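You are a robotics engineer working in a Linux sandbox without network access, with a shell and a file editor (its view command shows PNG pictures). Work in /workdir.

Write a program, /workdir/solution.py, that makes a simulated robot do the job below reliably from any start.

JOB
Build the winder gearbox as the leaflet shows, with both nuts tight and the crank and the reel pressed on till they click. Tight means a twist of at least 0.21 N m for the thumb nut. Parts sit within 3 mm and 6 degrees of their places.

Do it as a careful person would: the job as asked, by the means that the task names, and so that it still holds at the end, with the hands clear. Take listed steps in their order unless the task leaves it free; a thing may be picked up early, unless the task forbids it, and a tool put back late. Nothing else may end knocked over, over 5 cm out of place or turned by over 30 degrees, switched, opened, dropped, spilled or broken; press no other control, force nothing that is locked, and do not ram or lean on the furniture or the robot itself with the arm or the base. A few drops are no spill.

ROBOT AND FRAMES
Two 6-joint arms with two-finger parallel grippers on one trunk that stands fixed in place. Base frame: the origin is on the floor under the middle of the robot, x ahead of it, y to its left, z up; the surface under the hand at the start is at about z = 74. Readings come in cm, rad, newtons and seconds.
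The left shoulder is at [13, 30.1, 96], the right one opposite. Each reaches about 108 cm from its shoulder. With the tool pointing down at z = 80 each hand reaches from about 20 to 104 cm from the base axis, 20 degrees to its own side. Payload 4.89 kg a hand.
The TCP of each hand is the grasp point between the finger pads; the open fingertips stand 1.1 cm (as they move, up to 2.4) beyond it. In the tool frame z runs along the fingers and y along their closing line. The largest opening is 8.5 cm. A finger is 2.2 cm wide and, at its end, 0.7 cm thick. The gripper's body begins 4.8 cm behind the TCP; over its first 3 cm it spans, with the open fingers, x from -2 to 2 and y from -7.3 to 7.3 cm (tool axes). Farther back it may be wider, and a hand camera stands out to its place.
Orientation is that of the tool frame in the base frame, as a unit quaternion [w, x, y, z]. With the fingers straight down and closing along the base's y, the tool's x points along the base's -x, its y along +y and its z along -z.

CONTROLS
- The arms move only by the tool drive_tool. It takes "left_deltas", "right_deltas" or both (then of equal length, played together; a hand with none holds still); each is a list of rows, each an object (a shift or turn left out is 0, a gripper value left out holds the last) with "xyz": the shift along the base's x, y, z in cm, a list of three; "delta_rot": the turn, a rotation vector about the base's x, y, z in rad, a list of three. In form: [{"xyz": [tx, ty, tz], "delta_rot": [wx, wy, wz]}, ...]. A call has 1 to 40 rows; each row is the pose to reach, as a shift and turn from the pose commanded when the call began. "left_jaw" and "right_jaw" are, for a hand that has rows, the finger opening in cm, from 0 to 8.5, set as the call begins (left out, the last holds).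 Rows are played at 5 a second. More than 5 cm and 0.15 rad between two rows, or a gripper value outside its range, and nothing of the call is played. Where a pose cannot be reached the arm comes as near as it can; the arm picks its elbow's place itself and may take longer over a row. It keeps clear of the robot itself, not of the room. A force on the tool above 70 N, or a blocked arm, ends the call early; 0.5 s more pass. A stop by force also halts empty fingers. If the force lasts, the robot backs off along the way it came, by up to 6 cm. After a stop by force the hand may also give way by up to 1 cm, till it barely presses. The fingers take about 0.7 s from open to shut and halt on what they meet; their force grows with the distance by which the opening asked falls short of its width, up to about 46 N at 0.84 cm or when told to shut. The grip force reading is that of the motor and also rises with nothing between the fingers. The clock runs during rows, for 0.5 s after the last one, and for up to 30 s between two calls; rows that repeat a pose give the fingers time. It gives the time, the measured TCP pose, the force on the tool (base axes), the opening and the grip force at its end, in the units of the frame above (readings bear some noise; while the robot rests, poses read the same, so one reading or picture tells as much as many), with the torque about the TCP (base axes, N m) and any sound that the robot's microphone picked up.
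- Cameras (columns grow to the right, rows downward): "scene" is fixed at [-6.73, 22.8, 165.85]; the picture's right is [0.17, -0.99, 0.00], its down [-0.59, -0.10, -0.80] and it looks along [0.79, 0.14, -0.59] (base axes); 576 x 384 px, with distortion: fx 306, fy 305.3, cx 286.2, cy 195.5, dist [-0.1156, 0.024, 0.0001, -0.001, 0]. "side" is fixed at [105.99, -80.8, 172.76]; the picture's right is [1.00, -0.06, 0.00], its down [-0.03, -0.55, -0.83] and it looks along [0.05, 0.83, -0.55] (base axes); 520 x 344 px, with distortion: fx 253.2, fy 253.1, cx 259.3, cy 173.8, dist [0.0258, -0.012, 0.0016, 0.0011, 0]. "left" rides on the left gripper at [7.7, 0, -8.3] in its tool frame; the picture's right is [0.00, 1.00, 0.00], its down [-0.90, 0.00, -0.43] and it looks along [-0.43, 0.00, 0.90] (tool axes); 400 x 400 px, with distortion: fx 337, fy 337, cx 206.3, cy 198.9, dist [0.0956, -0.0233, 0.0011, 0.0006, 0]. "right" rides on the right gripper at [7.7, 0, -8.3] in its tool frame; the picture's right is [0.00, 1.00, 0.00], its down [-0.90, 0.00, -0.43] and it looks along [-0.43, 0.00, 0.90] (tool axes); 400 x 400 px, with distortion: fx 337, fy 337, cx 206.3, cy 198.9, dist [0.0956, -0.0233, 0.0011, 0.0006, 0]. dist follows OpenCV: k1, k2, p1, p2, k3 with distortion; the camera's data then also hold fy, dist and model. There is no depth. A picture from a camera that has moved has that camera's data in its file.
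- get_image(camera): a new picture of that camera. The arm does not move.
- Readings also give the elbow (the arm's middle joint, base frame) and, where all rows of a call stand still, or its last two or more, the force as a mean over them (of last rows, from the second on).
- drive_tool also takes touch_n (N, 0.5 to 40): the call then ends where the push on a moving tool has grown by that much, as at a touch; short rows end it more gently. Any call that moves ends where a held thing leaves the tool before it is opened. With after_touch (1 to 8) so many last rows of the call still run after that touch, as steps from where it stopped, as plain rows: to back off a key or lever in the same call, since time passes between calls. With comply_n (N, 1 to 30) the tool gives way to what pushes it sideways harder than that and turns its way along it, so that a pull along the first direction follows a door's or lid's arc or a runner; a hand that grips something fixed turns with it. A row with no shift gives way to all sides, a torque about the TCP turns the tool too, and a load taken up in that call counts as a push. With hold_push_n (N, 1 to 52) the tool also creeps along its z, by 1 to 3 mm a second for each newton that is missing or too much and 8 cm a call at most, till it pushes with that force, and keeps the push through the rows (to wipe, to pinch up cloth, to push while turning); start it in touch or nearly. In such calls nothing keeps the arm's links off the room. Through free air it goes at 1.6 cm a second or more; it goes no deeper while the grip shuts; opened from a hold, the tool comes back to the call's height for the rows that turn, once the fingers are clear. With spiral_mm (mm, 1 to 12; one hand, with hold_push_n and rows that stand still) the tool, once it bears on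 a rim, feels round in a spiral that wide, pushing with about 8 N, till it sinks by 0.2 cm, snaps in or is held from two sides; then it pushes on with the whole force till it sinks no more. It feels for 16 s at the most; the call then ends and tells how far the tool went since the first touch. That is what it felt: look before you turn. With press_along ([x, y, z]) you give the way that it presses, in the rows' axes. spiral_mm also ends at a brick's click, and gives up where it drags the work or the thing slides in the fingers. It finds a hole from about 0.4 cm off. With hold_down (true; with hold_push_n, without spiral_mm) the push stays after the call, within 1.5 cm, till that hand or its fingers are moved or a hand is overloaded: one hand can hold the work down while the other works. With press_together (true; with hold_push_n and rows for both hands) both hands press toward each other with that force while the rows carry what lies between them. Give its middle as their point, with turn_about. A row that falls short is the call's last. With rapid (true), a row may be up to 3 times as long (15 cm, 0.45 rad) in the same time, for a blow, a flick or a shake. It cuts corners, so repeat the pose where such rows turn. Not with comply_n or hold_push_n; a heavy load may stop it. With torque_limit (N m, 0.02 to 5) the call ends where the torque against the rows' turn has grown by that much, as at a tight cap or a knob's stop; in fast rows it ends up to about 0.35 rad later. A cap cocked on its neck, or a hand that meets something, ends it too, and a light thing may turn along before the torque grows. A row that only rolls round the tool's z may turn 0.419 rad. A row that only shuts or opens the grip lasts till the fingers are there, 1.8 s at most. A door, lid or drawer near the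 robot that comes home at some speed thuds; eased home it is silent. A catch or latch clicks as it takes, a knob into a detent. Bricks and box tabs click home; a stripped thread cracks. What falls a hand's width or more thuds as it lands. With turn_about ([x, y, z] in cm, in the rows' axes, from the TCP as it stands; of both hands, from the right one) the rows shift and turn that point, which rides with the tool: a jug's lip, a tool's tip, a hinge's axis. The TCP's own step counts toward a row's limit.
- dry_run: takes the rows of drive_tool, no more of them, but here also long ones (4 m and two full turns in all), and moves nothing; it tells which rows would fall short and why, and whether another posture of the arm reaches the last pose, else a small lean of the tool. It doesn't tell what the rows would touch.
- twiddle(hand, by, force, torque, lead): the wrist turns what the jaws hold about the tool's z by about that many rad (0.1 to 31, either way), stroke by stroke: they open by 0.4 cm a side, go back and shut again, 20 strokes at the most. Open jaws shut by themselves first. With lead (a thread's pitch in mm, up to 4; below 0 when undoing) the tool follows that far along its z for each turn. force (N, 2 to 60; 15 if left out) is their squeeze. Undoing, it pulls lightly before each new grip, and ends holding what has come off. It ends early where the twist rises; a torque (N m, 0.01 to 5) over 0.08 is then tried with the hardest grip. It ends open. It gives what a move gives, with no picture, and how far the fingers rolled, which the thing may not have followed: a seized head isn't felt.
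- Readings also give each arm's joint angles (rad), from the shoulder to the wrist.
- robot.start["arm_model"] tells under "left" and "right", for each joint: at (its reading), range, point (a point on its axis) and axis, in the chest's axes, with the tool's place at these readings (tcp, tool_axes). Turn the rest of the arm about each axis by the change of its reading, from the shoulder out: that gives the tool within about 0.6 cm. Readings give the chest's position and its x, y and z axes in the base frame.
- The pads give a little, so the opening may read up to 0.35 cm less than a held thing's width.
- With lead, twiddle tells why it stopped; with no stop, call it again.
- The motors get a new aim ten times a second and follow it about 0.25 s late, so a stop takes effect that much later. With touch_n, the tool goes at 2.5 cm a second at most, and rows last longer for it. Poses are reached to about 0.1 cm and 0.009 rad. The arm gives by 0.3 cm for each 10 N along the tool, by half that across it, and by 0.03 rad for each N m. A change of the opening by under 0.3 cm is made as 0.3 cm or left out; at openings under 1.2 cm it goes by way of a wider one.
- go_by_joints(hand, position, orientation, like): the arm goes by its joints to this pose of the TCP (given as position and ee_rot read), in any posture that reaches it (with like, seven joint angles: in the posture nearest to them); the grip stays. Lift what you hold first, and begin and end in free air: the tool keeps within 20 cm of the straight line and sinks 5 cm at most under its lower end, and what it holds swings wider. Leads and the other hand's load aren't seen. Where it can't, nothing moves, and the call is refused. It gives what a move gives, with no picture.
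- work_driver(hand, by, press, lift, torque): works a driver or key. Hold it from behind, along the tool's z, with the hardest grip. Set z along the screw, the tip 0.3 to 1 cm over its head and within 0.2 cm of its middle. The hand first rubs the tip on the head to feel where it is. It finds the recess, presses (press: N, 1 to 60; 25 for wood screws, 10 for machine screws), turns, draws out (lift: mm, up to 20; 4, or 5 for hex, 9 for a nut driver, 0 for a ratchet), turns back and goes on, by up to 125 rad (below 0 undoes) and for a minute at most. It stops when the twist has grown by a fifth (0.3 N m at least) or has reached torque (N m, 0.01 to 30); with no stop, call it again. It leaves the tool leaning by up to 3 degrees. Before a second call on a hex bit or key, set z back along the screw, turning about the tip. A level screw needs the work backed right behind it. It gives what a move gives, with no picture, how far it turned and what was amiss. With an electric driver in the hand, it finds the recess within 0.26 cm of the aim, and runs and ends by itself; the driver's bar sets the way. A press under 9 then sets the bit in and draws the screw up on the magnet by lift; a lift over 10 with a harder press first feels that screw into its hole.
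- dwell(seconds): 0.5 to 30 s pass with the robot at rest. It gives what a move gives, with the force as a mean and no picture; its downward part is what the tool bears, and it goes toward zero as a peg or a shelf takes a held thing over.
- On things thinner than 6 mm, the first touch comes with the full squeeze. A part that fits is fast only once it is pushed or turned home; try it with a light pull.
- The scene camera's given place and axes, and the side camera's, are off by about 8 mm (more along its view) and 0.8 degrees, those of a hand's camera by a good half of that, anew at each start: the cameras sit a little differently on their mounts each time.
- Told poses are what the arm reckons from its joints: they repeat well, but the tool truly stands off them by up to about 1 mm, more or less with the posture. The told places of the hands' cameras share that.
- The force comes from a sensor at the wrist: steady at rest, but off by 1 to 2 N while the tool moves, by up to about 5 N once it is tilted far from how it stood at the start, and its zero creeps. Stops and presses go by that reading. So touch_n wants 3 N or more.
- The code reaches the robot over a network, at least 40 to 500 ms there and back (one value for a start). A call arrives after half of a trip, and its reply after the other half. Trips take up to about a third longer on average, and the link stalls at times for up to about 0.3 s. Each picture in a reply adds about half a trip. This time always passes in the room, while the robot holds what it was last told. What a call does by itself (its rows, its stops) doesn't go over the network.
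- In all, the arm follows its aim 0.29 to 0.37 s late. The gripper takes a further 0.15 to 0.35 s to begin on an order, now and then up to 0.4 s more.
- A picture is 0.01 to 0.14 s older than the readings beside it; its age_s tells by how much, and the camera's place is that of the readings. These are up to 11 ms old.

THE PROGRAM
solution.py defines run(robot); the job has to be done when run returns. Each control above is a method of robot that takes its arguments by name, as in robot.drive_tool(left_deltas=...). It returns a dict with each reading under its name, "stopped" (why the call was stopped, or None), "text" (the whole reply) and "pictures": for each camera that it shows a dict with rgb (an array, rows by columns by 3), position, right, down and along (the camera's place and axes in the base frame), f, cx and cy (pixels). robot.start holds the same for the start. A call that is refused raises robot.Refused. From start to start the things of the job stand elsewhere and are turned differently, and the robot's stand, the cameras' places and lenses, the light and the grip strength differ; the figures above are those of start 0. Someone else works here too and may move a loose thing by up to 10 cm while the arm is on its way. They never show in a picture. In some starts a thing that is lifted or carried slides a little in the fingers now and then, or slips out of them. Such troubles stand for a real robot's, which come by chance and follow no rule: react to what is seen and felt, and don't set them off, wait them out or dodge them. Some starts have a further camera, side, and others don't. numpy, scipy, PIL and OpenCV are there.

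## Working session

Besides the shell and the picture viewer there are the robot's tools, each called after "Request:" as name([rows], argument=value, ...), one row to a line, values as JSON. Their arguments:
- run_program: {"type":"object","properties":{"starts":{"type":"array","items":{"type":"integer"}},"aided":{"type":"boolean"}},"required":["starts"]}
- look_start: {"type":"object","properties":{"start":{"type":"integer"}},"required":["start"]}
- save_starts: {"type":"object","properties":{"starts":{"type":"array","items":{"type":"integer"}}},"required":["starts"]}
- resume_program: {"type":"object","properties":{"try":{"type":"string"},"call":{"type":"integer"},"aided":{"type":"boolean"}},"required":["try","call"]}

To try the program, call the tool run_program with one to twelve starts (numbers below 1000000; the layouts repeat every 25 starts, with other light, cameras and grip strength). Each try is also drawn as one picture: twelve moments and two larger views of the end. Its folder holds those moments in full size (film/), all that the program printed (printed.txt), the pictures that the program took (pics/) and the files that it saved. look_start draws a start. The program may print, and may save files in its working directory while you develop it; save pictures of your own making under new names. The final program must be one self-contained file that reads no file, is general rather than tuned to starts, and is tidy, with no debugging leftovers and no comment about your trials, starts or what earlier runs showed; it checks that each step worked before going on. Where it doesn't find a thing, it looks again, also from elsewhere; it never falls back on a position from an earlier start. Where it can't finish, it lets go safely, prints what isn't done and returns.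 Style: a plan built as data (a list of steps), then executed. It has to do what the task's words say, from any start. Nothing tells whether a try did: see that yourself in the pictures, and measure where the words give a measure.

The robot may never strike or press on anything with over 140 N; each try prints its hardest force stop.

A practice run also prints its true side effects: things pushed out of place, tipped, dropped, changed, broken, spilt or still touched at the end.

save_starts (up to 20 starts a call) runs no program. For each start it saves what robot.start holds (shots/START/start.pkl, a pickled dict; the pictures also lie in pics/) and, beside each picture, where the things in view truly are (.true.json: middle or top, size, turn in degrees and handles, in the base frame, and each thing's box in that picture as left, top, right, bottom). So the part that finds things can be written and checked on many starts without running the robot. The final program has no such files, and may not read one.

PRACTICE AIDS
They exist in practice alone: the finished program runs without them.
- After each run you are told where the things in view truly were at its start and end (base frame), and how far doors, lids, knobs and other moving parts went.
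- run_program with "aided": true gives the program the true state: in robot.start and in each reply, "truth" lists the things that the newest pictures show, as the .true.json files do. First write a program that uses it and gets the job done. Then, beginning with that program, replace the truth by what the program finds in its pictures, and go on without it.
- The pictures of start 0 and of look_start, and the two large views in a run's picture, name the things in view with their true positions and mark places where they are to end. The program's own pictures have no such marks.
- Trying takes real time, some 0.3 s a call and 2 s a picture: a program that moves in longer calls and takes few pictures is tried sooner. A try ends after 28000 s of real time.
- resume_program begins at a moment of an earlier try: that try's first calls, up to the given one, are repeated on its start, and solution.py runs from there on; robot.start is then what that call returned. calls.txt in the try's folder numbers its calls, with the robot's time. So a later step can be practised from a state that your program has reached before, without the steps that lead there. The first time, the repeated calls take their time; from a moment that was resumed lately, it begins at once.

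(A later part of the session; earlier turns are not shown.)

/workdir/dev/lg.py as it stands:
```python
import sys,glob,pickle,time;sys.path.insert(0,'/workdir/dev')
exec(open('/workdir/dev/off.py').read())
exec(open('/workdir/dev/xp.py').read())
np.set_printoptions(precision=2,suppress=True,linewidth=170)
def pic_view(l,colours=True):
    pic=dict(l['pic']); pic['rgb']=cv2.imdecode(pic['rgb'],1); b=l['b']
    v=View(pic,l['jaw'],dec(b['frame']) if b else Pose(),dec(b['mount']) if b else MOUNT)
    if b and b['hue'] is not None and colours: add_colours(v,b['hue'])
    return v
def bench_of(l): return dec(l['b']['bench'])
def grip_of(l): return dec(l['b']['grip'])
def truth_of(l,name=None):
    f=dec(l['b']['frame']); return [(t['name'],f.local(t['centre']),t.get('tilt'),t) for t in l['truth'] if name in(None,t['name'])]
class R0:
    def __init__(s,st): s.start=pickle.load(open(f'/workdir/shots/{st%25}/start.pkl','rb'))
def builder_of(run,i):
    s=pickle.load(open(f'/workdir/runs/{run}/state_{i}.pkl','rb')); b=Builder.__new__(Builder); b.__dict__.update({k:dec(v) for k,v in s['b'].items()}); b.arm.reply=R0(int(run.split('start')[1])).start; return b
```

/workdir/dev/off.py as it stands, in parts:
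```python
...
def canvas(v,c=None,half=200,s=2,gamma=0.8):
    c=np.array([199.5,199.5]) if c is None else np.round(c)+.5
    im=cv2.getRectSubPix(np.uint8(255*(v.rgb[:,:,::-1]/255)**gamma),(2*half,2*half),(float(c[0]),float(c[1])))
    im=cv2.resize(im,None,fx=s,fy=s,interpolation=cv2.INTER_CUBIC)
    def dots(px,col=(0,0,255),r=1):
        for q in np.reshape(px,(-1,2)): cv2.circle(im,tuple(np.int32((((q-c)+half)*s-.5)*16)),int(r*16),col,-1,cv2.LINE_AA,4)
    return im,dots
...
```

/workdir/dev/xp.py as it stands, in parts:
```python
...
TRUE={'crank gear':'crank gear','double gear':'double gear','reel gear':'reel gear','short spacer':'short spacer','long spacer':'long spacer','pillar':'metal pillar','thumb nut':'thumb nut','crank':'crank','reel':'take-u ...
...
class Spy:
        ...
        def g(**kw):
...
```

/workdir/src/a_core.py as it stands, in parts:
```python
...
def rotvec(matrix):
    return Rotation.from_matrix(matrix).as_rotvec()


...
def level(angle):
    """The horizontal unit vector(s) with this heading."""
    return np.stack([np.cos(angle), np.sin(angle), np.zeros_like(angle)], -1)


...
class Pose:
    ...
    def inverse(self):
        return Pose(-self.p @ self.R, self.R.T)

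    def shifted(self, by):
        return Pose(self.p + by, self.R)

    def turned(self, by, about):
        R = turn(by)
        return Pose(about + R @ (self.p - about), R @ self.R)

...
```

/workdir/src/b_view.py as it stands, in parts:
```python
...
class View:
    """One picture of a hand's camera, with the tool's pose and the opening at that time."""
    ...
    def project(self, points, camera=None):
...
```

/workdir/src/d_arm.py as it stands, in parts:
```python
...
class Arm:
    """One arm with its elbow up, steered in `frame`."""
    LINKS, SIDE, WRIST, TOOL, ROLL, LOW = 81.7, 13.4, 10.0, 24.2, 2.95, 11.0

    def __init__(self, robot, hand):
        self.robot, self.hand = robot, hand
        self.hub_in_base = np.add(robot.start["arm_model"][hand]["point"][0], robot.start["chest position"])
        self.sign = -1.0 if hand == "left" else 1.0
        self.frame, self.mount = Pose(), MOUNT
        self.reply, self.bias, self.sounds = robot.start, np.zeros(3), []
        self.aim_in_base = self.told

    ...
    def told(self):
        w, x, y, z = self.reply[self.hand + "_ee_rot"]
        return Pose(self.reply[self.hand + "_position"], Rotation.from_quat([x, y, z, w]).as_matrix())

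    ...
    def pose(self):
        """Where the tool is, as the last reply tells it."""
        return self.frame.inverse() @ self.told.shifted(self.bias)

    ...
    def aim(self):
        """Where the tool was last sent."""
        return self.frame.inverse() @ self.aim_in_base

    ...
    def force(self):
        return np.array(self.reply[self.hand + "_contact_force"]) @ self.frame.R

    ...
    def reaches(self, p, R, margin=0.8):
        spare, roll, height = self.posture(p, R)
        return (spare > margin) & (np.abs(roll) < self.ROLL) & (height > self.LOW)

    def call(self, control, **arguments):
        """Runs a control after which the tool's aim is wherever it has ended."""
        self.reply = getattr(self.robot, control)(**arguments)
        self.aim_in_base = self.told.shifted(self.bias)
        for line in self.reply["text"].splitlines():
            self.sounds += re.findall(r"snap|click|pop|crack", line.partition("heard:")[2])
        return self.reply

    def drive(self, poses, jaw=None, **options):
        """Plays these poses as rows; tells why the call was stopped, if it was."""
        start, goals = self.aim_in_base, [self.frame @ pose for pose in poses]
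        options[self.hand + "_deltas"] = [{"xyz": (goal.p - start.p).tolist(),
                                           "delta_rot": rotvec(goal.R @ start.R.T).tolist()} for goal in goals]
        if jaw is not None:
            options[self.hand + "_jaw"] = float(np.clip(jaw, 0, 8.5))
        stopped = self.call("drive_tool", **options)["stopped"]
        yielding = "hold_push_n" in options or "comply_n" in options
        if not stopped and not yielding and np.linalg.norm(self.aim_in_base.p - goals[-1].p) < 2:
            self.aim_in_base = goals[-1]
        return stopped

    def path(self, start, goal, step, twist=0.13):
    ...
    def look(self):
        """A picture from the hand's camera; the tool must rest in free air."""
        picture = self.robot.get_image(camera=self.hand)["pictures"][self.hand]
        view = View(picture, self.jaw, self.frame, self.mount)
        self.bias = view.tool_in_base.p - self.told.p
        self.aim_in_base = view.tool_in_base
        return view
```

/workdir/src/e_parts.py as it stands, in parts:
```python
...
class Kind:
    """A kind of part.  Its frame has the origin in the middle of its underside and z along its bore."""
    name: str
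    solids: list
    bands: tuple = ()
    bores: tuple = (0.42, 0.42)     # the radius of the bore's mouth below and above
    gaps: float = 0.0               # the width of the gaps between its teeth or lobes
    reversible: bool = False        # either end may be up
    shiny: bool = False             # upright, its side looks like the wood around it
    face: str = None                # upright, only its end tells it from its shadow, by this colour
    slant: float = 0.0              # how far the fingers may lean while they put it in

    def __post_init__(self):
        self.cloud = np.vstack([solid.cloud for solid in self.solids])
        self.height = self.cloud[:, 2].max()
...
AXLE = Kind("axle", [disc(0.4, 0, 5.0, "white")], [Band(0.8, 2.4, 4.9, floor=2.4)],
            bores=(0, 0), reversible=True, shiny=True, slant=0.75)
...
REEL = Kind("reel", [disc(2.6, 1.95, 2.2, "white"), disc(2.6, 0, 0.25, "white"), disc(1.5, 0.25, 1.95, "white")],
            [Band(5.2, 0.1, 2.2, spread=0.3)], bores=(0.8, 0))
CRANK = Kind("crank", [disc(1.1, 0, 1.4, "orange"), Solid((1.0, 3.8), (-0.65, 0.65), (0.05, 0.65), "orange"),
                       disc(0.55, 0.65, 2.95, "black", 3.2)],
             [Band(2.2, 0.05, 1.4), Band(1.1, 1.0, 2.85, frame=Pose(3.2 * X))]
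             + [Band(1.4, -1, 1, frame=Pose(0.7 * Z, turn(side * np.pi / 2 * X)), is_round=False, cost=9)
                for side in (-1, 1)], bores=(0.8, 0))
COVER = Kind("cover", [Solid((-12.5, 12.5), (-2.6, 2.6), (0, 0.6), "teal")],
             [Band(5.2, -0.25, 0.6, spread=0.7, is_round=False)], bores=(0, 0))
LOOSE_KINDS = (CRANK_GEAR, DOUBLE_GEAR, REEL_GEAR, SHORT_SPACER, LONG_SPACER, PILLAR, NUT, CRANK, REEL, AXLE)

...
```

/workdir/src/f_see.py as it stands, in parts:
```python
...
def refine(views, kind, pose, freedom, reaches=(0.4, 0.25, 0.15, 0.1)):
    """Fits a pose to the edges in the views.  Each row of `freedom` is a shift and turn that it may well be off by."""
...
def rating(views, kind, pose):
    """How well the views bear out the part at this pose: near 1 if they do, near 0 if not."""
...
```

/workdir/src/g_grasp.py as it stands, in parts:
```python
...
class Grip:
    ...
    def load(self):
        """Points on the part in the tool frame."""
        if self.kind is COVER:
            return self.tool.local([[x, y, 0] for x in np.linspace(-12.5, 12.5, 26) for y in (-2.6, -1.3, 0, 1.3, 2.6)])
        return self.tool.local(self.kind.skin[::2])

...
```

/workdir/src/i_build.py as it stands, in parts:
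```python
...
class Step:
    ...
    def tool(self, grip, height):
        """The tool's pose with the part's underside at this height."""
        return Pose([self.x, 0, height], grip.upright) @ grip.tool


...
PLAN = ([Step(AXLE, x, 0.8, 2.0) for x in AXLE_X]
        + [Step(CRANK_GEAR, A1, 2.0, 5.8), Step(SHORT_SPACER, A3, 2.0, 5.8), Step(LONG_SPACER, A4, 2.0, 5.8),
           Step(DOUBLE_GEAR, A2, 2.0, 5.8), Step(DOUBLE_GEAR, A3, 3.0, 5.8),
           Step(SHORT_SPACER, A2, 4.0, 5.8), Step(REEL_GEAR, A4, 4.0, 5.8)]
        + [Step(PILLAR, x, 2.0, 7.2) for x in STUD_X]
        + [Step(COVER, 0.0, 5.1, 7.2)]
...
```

View /workdir/dev/a.png

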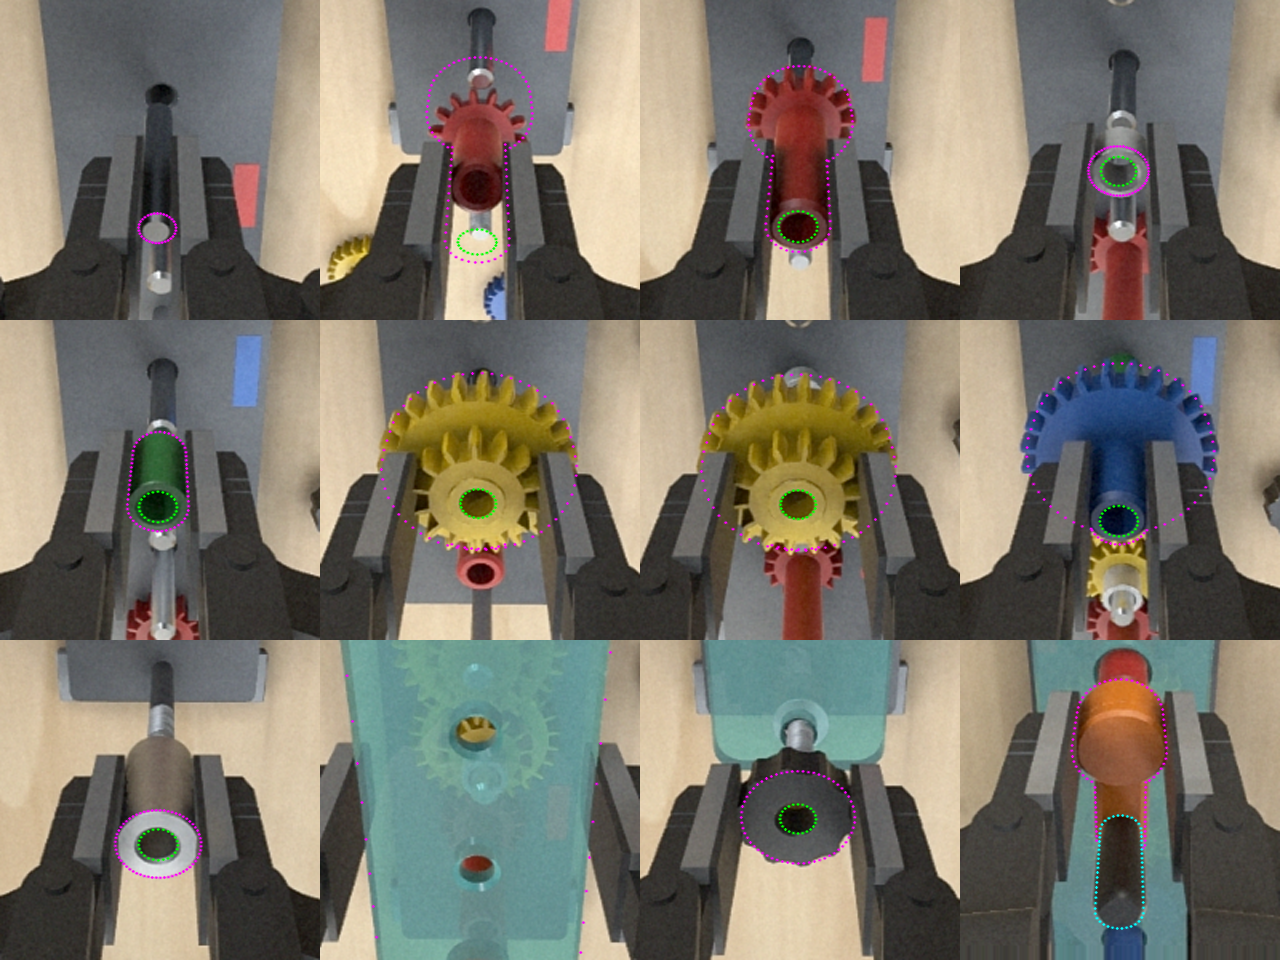

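```bash
cd /workdir; cat > dev/t_hand.py <<'E'
exec(open('/workdir/dev/lg.py').read())
import collections
R=collections.defaultdict(list)
def fit(v,kind,pose):
    x,y,z=v.tool.R.T; O=np.zeros(3)
    p=refine([v],kind,pose,np.array([np.r_[0.3*x,O],np.r_[0.05*y,O],np.r_[0.3*z,O],np.r_[O,0.15*y]]))
    ends=np.array([[0,0,0],[0,0,kind.height]]); return p,rating([v],kind,p),np.linalg.norm(p(ends)-pose(ends),axis=1).max()
for run in sorted(glob.glob('/workdir/runs/'+sys.argv[1])):
    run=run.split('/')[-1]
    for l in load(run):
        if 'lower' in l['name'] and l['b']['grip']:
            v=pic_view(l); g=grip_of(l); pose=v.tool@g.tool.inverse(); k=g.kind
            if k is COVER: continue
            p,r,d=fit(v,k,pose); row=[r,d]
            x,y,z=v.tool.R.T
            for q in (pose.shifted(.4*z),pose.shifted(.4*x),pose.shifted(-.4*x),pose.turned(.2*y,v.tool.p+1.5*z),pose.turned(-.2*y,v.tool.p+1.5*z),pose.shifted(1*z)):
                _,r2,d2=fit(v,k,q); row.append(d2>.25 or r2<r-.2)
            R[k.name].append(row)
for k,rows in R.items():
    a=np.array(rows,float); print(k,len(a),'rating',np.percentile(a[:,0],[0,15,50,100]),'shift',np.percentile(a[:,1],[0,50,85,100]),'caught',a[:,2:].mean(0))
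E
python3 dev/t_hand.py '015*'
```

```text
axle 32 rating [0.11 0.25 0.34 0.46] shift [0.06 0.44 0.65 0.76] caught [0.88 0.94 0.66 0.31 0.81 1.  ]
crank gear 9 rating [0.17 0.58 0.61 0.64] shift [0.05 0.09 0.12 0.15] caught [0.89 0.89 1.   1.   1.   1.  ]
short spacer 16 rating [0.32 0.34 0.44 0.59] shift [0.06 0.1  0.15 0.18] caught [0.75 1.   1.   0.06 0.44 1.  ]
long spacer 8 rating [0.62 0.64 0.67 0.68] shift [0.12 0.15 0.21 0.29] caught [1.   1.   1.   0.88 1.   1.  ]
double gear 17 rating [0.65 0.67 0.68 0.69] shift [0.03 0.06 0.09 0.1 ] caught [1. 1. 1. 1. 1. 1.]
reel gear 8 rating [0.55 0.55 0.56 0.57] shift [0.09 0.15 0.16 0.18] caught [1.   1.   1.   0.88 1.   1.  ]
pillar 16 rating [0.57 0.59 0.61 0.65] shift [0.02 0.06 0.09 0.12] caught [1. 1. 1. 1. 1. 1.]
thumb nut 14 rating [0.58 0.59 0.6  0.62] shift [0.04 0.1  0.14 0.2 ] caught [1.   1.   1.   0.36 0.21 1.  ]
crank 5 rating [0.51 0.55 0.6  0.73] shift [0.19 0.26 0.43 0.43] caught [0.6 1.  1.  0.6 1.  1. ]
reel 5 rating [0.72 0.72 0.73 0.75] shift [0.02 0.06 0.06 0.07] caught [1.  1.  1.  1.  0.6 1. ]
```

```bash
cd /workdir; grep -A16 "STEP 4 " runs/015_start4/trace.txt | cut -c1-190; grep -A24 "STEP 16 " runs/015_start4/trace.txt | grep -v "!"| cut -c1-170;  grep -h " held " runs/015_start*/trace.txt | grep -E "[1-9]\.[0-9]|0\.[2-9]|T[2-9]|T[0-9][0-9]" | grep truth | awk '{print}' | cut -c1-90
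```

```text
[94 t193 p25] STEP 4 crank gear at x = -5.7 cm
[99 t202 p27]   inspect crank gear [-33.04   4.1    2.52] T0 s0.82 -> crank gear [-32.92   4.09   2.52] T0 s0.83 truth-est [ 0.1  -0.05 -0.04] T0
[105 t212 p28]   picked w1.33/1.4 pitch10 rest0 true1 tip[-0.04  0.04  2.9 ]
[108 t216 p29]   held truth-est [-0.83 -0.   -1.17] T26
[110 t222 p29]   down h-seat 1.62 xy [-0.15  0.04] F[-0.9 -0.5  2. ] w1.33 | stopped in row 16 (left hand): the force on the tool changed by as much as was asked
[111 t237 p29]   spiral h-seat 1.51 xy [-0.76  0.86] F[-0.4 -4.4  6.8] w1.33 | the left tool went since the first touch: [1.04, -0.17, -0.12]
[112 t239 p29]   down h-seat 1.50 xy [-0.7   0.87] F[ 0.6 -1.3  2. ] w1.33 | stopped in row 3 (left hand): the force on the tool changed by as much as was asked
[113 t256 p29]   spiral h-seat 0.97 xy [-0.09  1.01] F[ 1.5 -1.1  8.5] w1.33 | the left tool went since the first touch: [-0.3, -0.49, -0.5]
[114 t258 p29]   down h-seat 0.98 xy [-0.09  1.02] F[ 0.1 -0.2  2.5] w1.33 | stopped in row 4 (left hand): the force on the tool changed by as much as was asked
[115 t275 p29]   spiral h-seat 0.54 xy [-0.33  1.92] F[ 1.5 -3.2  6.8] w1.33 | the left tool went since the first touch: [0.84, -0.52, -0.42]
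[115 t275 p29]   TROUBLE the crank gear does not go down onto its seat [-5.62  2.01  7.85] F[ 1.5 -3.2  6.8] w1.33 | the left tool went since the first touch: [0.84, -0.52, -0.42]
[127 t296 p31]   inspect crank gear [22.09  5.12  3.11] T0 s2.00 -> None truth-est [ 0.25 -0.38 -1.92] T102
[133 t308 p34]   inspect crank gear [22.27  4.79  1.16] T102 s0.87 -> crank gear [22.3   4.76  1.21] T102 s0.85 truth-est [ 0.04 -0.03 -0.02] T102
[139 t321 p35]   picked w1.33/1.4 pitch60 rest0 true0 tip[ 0.16 -0.02  2.79]
[150 t344 p37]   inspect crank gear [24.    7.02  2.62] T0 s2.00 -> crank gear [23.92  7.03  2.52] T0 s0.84 truth-est [ 0.12 -0.04 -0.04] T0
[156 t355 p38]   picked w1.39/1.4 pitch0 rest0 true1 tip[-0.03 -0.02  2.93]
[159 t359 p39]   held truth-est [ 0.15 -0.08  0.02] T0
[411 t1157 p98] STEP 16 crank at x = -5.7 cm
[415 t1164 p100]   inspect crank [10.9  -8.84  0.96] T93 s0.84 -> crank [10.9  -8.92  0.9 ] T92 s0.82 
[421 t1179 p101]   picked w1.25/1.1 pitch60 rest0 true0 tip[3.26 0.13 1.96]
[431 t1199 p103]   inspect crank [21.98 -4.93  1.52] T0 s2.00 -> crank [22.02 -4.85  1.48] T0 s0.81 
[437 t1214 p104]   picked w2.20/2.2 pitch0 rest0 true1 tip[0.02 0.01 0.22]
[438 t1216 p104]   TROUBLE a move was cut short: stopped in row 2 (left hand): the held thing left the tool; the commanded pose is now the measured one [20.73 -4.94 11.17
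[446 t1229 p107]   inspect crank [23.31 -4.53  0.93] T158 s0.86 -> crank [23.29 -4.48  0.84] T157 s0.83 
[452 t1246 p108]   picked w2.15/2.2 pitch130 rest70 true0 tip[-0.42  0.1   0.86]
[462 t1267 p110]   inspect crank [24.02 -5.    2.86] T70 s2.00 -> None 
[468 t1280 p113]   inspect crank [23.03 -3.07  0.95] T89 s0.83 -> crank [23.02 -3.06  0.93] T94 s0.86 
[474 t1296 p114]   picked w1.25/1.1 pitch60 rest0 true0 tip[3.19 0.16 2.01]
[485 t1318 p116]   inspect crank [23.98 -1.01  1.49] T0 s2.00 -> crank [23.93 -0.9   1.48] T0 s0.85 
[491 t1333 p117]   picked w2.20/2.2 pitch0 rest0 true1 tip[ 0.01 -0.01  0.25]
[492 t1334 p117]   TROUBLE a move was cut short: stopped in row 2 (left hand): the held thing left the tool; the commanded pose is now the measured one [22.79 -1.46 11.09
[500 t1350 p120]   inspect crank [23.11 -0.64  2.46] T93 s0.86 -> crank [23.14 -0.65  2.49] T92 s0.83 
[506 t1366 p121]   picked w2.20/2.2 pitch50 rest0 true0 tip[ 0.72 -0.06  0.8 ]
[516 t1389 p123]   inspect crank [23.96 -1.06  1.59] T0 s2.00 -> crank [23.97 -1.08  1.48] T0 s0.83 
[522 t1402 p124]   picked w2.20/2.2 pitch0 rest0 true1 tip[-0.01  0.06  0.22]
[525 t1407 p125]   held 
[527 t1410 p125]   down h-seat 0.77 xy [0.01 0.07] F[ 1.4  1.1 -1.4] w2.20 | stopped in row 7 (left hand): the force on the tool changed by as much as was asked
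[528 t1418 p125]   spiral h-seat 0.16 xy [ 0.24 -0.06] F[-0.1  0.   0.7] w2.20 | the left tool went since the first touch: [-0.28, -0.12, 0.03] stopped in row 3 (left han
[529 t1420 p125]   press h-seat 0.12 xy [0.16 0.03] F[ 1.1 -0.9 19.7] w2.20 | 
[71 t144 p21]   held truth-est [-0.21 -0.01 -0.  ] T0
[415 t891 p99]   held truth-est [-0.2  -0.02  0.01] T0
[108 t216 p29]   held truth-est [-0.83 -0.   -1.17] T26
[219 t466 p54]   held truth-est [ 0.22  0.02 -0.03] T0
[296 t598 p72]   held truth-est [0.24 0.   0.  ] T0
[206 t408 p54]   held truth-est [-0.07  0.19  0.  ] T180
[359 t698 p97]   held truth-est [-0.24  0.    0.05] T0
```

```bash
cd /workdir; cat > dev/t_moved.py <<'E'
# lists things whose true place changes between two sightings while they are neither held nor fitted
exec(open('/workdir/dev/lg.py').read())
for run in sorted(glob.glob('/workdir/runs/'+sys.argv[1])):
    run=run.split('/')[-1]; known=[]
    for i,l in enumerate(load(run)):
        if not l['b'] or l['b']['hue'] is None: continue
        for n,c,tl,t in truth_of(l):
            if (abs(c[0])<13 and abs(c[1])<3) or c[2]>4: continue
            if not any(n==m and np.linalg.norm(c-d)<.6 for m,d in known):
                if i>13 and (n in TRUE.values() or any(n==m for m,d in known)) and (l['step']<0 or TRUE[PLAN[l['step']].kind.name]!=n or 'v' in sys.argv): print(run,'pic',i,'step',l['step'],l['name'][-18:],n,c.round(1),tl,[d.round(1) for m,d in known if m==n])
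                known.append((n,c))
E
python3 dev/t_moved.py '015*'; grep -B3 -A6 TROUBLE runs/015_start7/trace.txt | cut -c1-200
```

```text
015_start3 pic 48 step 8 nd/inspect/inspect lead plug [-63.9  10.7  -0.3] 90 [array([-56.7,  10.7,  -0.3])]
015_start6 pic 82 step 14 screw_tight/let_go crank [33.6  8.7  0.4] 103 [array([32.9,  8.6,  0.9])]
[188 t360 p48]   left truth-est [-0.09  0.02  0.02] T0
[188 t360 p48] STEP 8 double gear at x = +1.9 cm
[193 t368 p50]   inspect double gear [-28.45   7.57   1.  ] T0 s0.89 -> double gear [-28.38   7.58   1.  ] T0 s0.85 truth-est [-0.11  0.05  0.02] T0
[198 t378 p51]   TROUBLE the fingers closed to 0.00 cm, which is not the double gear [-28.14   7.38   3.58] F[-1.3 -0.4  0.3] w0.00 | head pan, tilt: [0.314, 0.82]
[205 t388 p53]   inspect double gear [-40.51  22.1    0.  ] T0 s0.61 -> None truth-est [ 19.16 -16.67   1.02] T0
[209 t396 p55]   inspect double gear [-28.4    7.58   1.  ] T0 s0.45 -> None truth-est [ 7.04 -2.15  0.02] T0
[225 t422 p63]   survey cpu 22 pillar [18.88 -8.69  1.55] T0 s0.95; cover [ 0.05 11.93  1.5 ] T0 s0.94; pillar [18.29  4.49  1.55] T0 s0.93; short spacer [27.46  1.5   0.5 ] T0 s0.89; double gear [-21
[229 t451 p65]   inspect double gear [-21.26   5.39   1.  ] T0 s0.89 -> double gear [-21.24   5.34   1.  ] T0 s0.86 truth-est [-0.12  0.08  0.02] T0
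[235 t462 p66]   picked w3.17/3.15 pitch0 rest0 true1 tip[0.07 0.01 1.22]
[238 t467 p67]   held truth-est [-0.1   0.11  0.05] T1
```

```bash
cd /workdir; cat > dev/t1.py <<'E'
exec(open('/workdir/dev/lg.py').read())
L=load('015_start7'); ims=[]
for l in L[48:53]:
    v=pic_view(l); print(l['name'],[(c.round(1),t['yaw']) for n,c,tl,t in truth_of(l,'double gear')],v.tool.p,v.tool.axis); ims.append(canvas(v,s=.8)[0])
cv2.imwrite('/workdir/dev/a.png',np.hstack(ims))
for l in L[53:65]: print([(c.round(1),t['yaw']) for n,c,tl,t in truth_of(l,'double gear') if c[0]<-15],end='')
E
python3 dev/t1.py
```

```text
pick/pick/find/inspect/inspect [(array([-2.,  0.,  3.]), 159.0), (array([-28.5,   7.6,   1. ]), -164.0)] [-32.2    3.38  11.04] [-0.06  0.06 -1.  ]
pick/pick/find/inspect/inspect [(array([-2.,  0.,  3.]), 159.0), (array([-28.5,   7.6,   1. ]), -164.0)] [-24.28  11.55  10.82] [-0.06  0.06 -1.  ]
pick/pick [(array([-2.,  0.,  3.]), 159.0), (array([-28.5,   7.6,   1. ]), -164.0)] [-28.14   7.43   6.61] [-0. -0. -1.]
pick/pick/find/inspect/inspect [(array([-2.,  0.,  3.]), 159.0), (array([-21.4,   5.4,   1. ]), -153.0)] [-39.29  11.45  10.71] [-0.41  0.41 -0.82]
pick/pick/find/inspect/inspect [(array([-2.,  0.,  3.]), 159.0), (array([-21.4,   5.4,   1. ]), -153.0)] [-31.79  21.53   7.42] [-0.5   0.5  -0.71]
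[(array([-21.4,   5.4,   1. ]), -153.0)][(array([-21.4,   5.4,   1. ]), -153.0)][(array([-21.4,   5.4,   1. ]), -153.0)][(array([-21.4,   5.4,   1. ]), -153.0)][(array([-21.4,   5.4,   1. ]), -153.0)][(array([-21.4,   5.4,   1. ]), -153.0)][(array([-21.4,   5.4,   1. ]), -153.0)][(array([-21.4,   5.4,   1. ]), -153.0)][(array([-21.4,   5.4,   1. ]), -153.0)][(array([-21.4,   5.4,   1. ]), -153.0)][(array([-21.4,   5.4,   1. ]), -153.0)][(array([-21.4,   5.4,   1. ]), -153.0)]
```

View /workdir/dev/a.png

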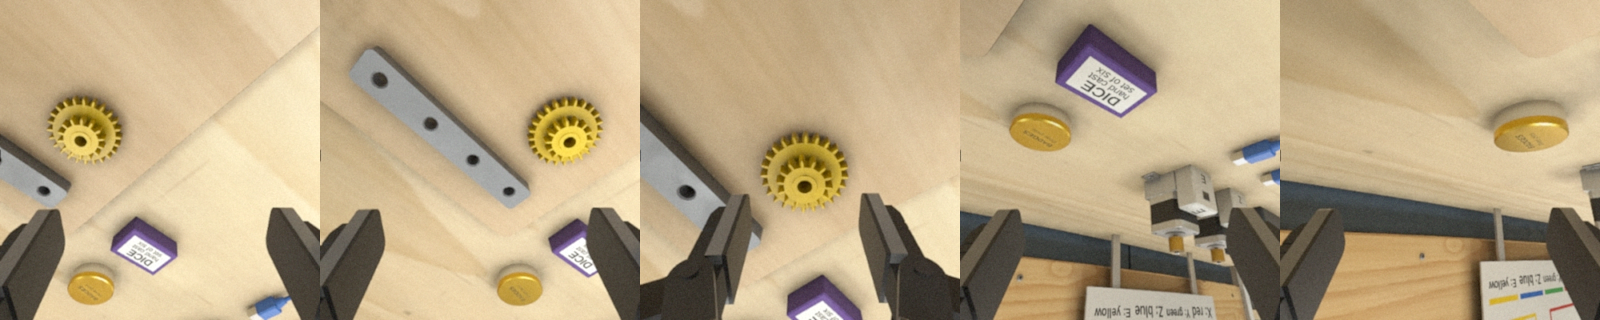

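```bash
cd /workdir; cp -r src dev/src_015
python3 - <<'E'
p='/workdir/src/d_arm.py'; s=open(p).read()
s=s.replace('''    LINKS, SIDE, WRIST, TOOL, ROLL, LOW = 81.7, 13.4, 10.0, 24.2, 2.95, 11.0
''','''    LINKS, SIDE, WRIST, TOOL = 81.7, 13.4, 10.0, 24.2      # its lengths
    FOLD, ROLL, LOW = 61.0, 2.95, 11.0                     # the limits of its posture
''')
s=s.replace("return (spare > margin) & (np.abs","return (spare > margin) & (spare < self.FOLD) & (np.abs")
s=s.replace('''        for line in self.reply["text"].splitlines():
            self.sounds += re.findall(r"snap|click|pop|crack", line.partition("heard:")[2])
        return self.reply
''','''        self.listen(self.reply)
        return self.reply

    def listen(self, reply):
        for line in reply["text"].splitlines():
            self.sounds += re.findall(r"snap|click|pop", line.partition("heard:")[2])

    def is_at(self, goal):
        return np.linalg.norm(self.pose.p - goal.p) < 0.5 and np.linalg.norm(rotvec(self.pose.R @ goal.R.T)) < 0.1
''')
s=s.replace('''        yielding = "hold_push_n" in options or "comply_n" in options
        if not stopped and not yielding and np.linalg.norm(self.aim_in_base.p - goals[-1].p) < 2:
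            self.aim_in_base = goals[-1]
        return stopped
''','''        if not stopped and "hold_push_n" not in options and self.is_at(poses[-1]):
            self.aim_in_base = goals[-1]
        return stopped

    def push(self, poses, force, **options):
        """Plays these poses while pushing with this force, and then eases off till the tool barely presses."""
        self.drive(poses, hold_push_n=force, **options)
        for _ in range(6):
            if self.force[2] < 3:
                break
            self.drive([self.aim.shifted(0.04 * self.force[2] * Z)] * 2)
            self.aim_in_base = self.told.shifted(self.bias)
''')
s=s.replace('''        picture = self.robot.get_image(camera=self.hand)["pictures"][self.hand]
        view = View(picture, self.jaw, self.frame, self.mount)
''','''        reply = self.robot.get_image(camera=self.hand)
        self.listen(reply)
        view = View(reply["pictures"][self.hand], self.jaw, self.frame, self.mount)
''')
open(p,'w').write(s)

p='/workdir/src/e_parts.py'; s=open(p).read()
s=s.replace('''    gaps: float = 0.0 ''','''    holes: tuple = ()               # x and radius of further holes through it
    gaps: float = 0.0 ''')
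s=s.replace('''is_round=False)], bores=(0, 0))
LOOSE''','''is_round=False)], bores=(0, 0),
             holes=[(side * x, radius) for x, radius in ((1.9, 0.45), (5.7, 0.8), (11.2, 0.5)) for side in (-1, 1)])
LOOSE''')
s=s.replace("NUT, CRANK, REEL, AXLE)","NUT, CRANK, REEL, AXLE, COVER)")
open(p,'w').write(s)
E
cat > dev/t1.py <<'E'
exec(open('/workdir/dev/lg.py').read())
ims=[]
for s in (0,4):
  L=load(f'015_start{s}')
  for l in [l for l in L if l['step']==13][1:4]:
    v=pic_view(l); g=grip_of(l); pose=v.tool@g.tool.inverse() if g else [t for t in bench_of(l).loose if t.kind is COVER][0].pose
    im,d=canvas(v,s=1.2)
    for x,r in COVER.holes: d(v.project(pose([x,0,.6]+r*level(np.linspace(0,6.28,16)))),(0,0,255),.7)
    ims.append(im)
cv2.imwrite('/workdir/dev/a.png',np.vstack([np.hstack(ims[:3]),np.hstack(ims[3:])]))
E
python3 dev/t1.py
```

```text
(no output)
```

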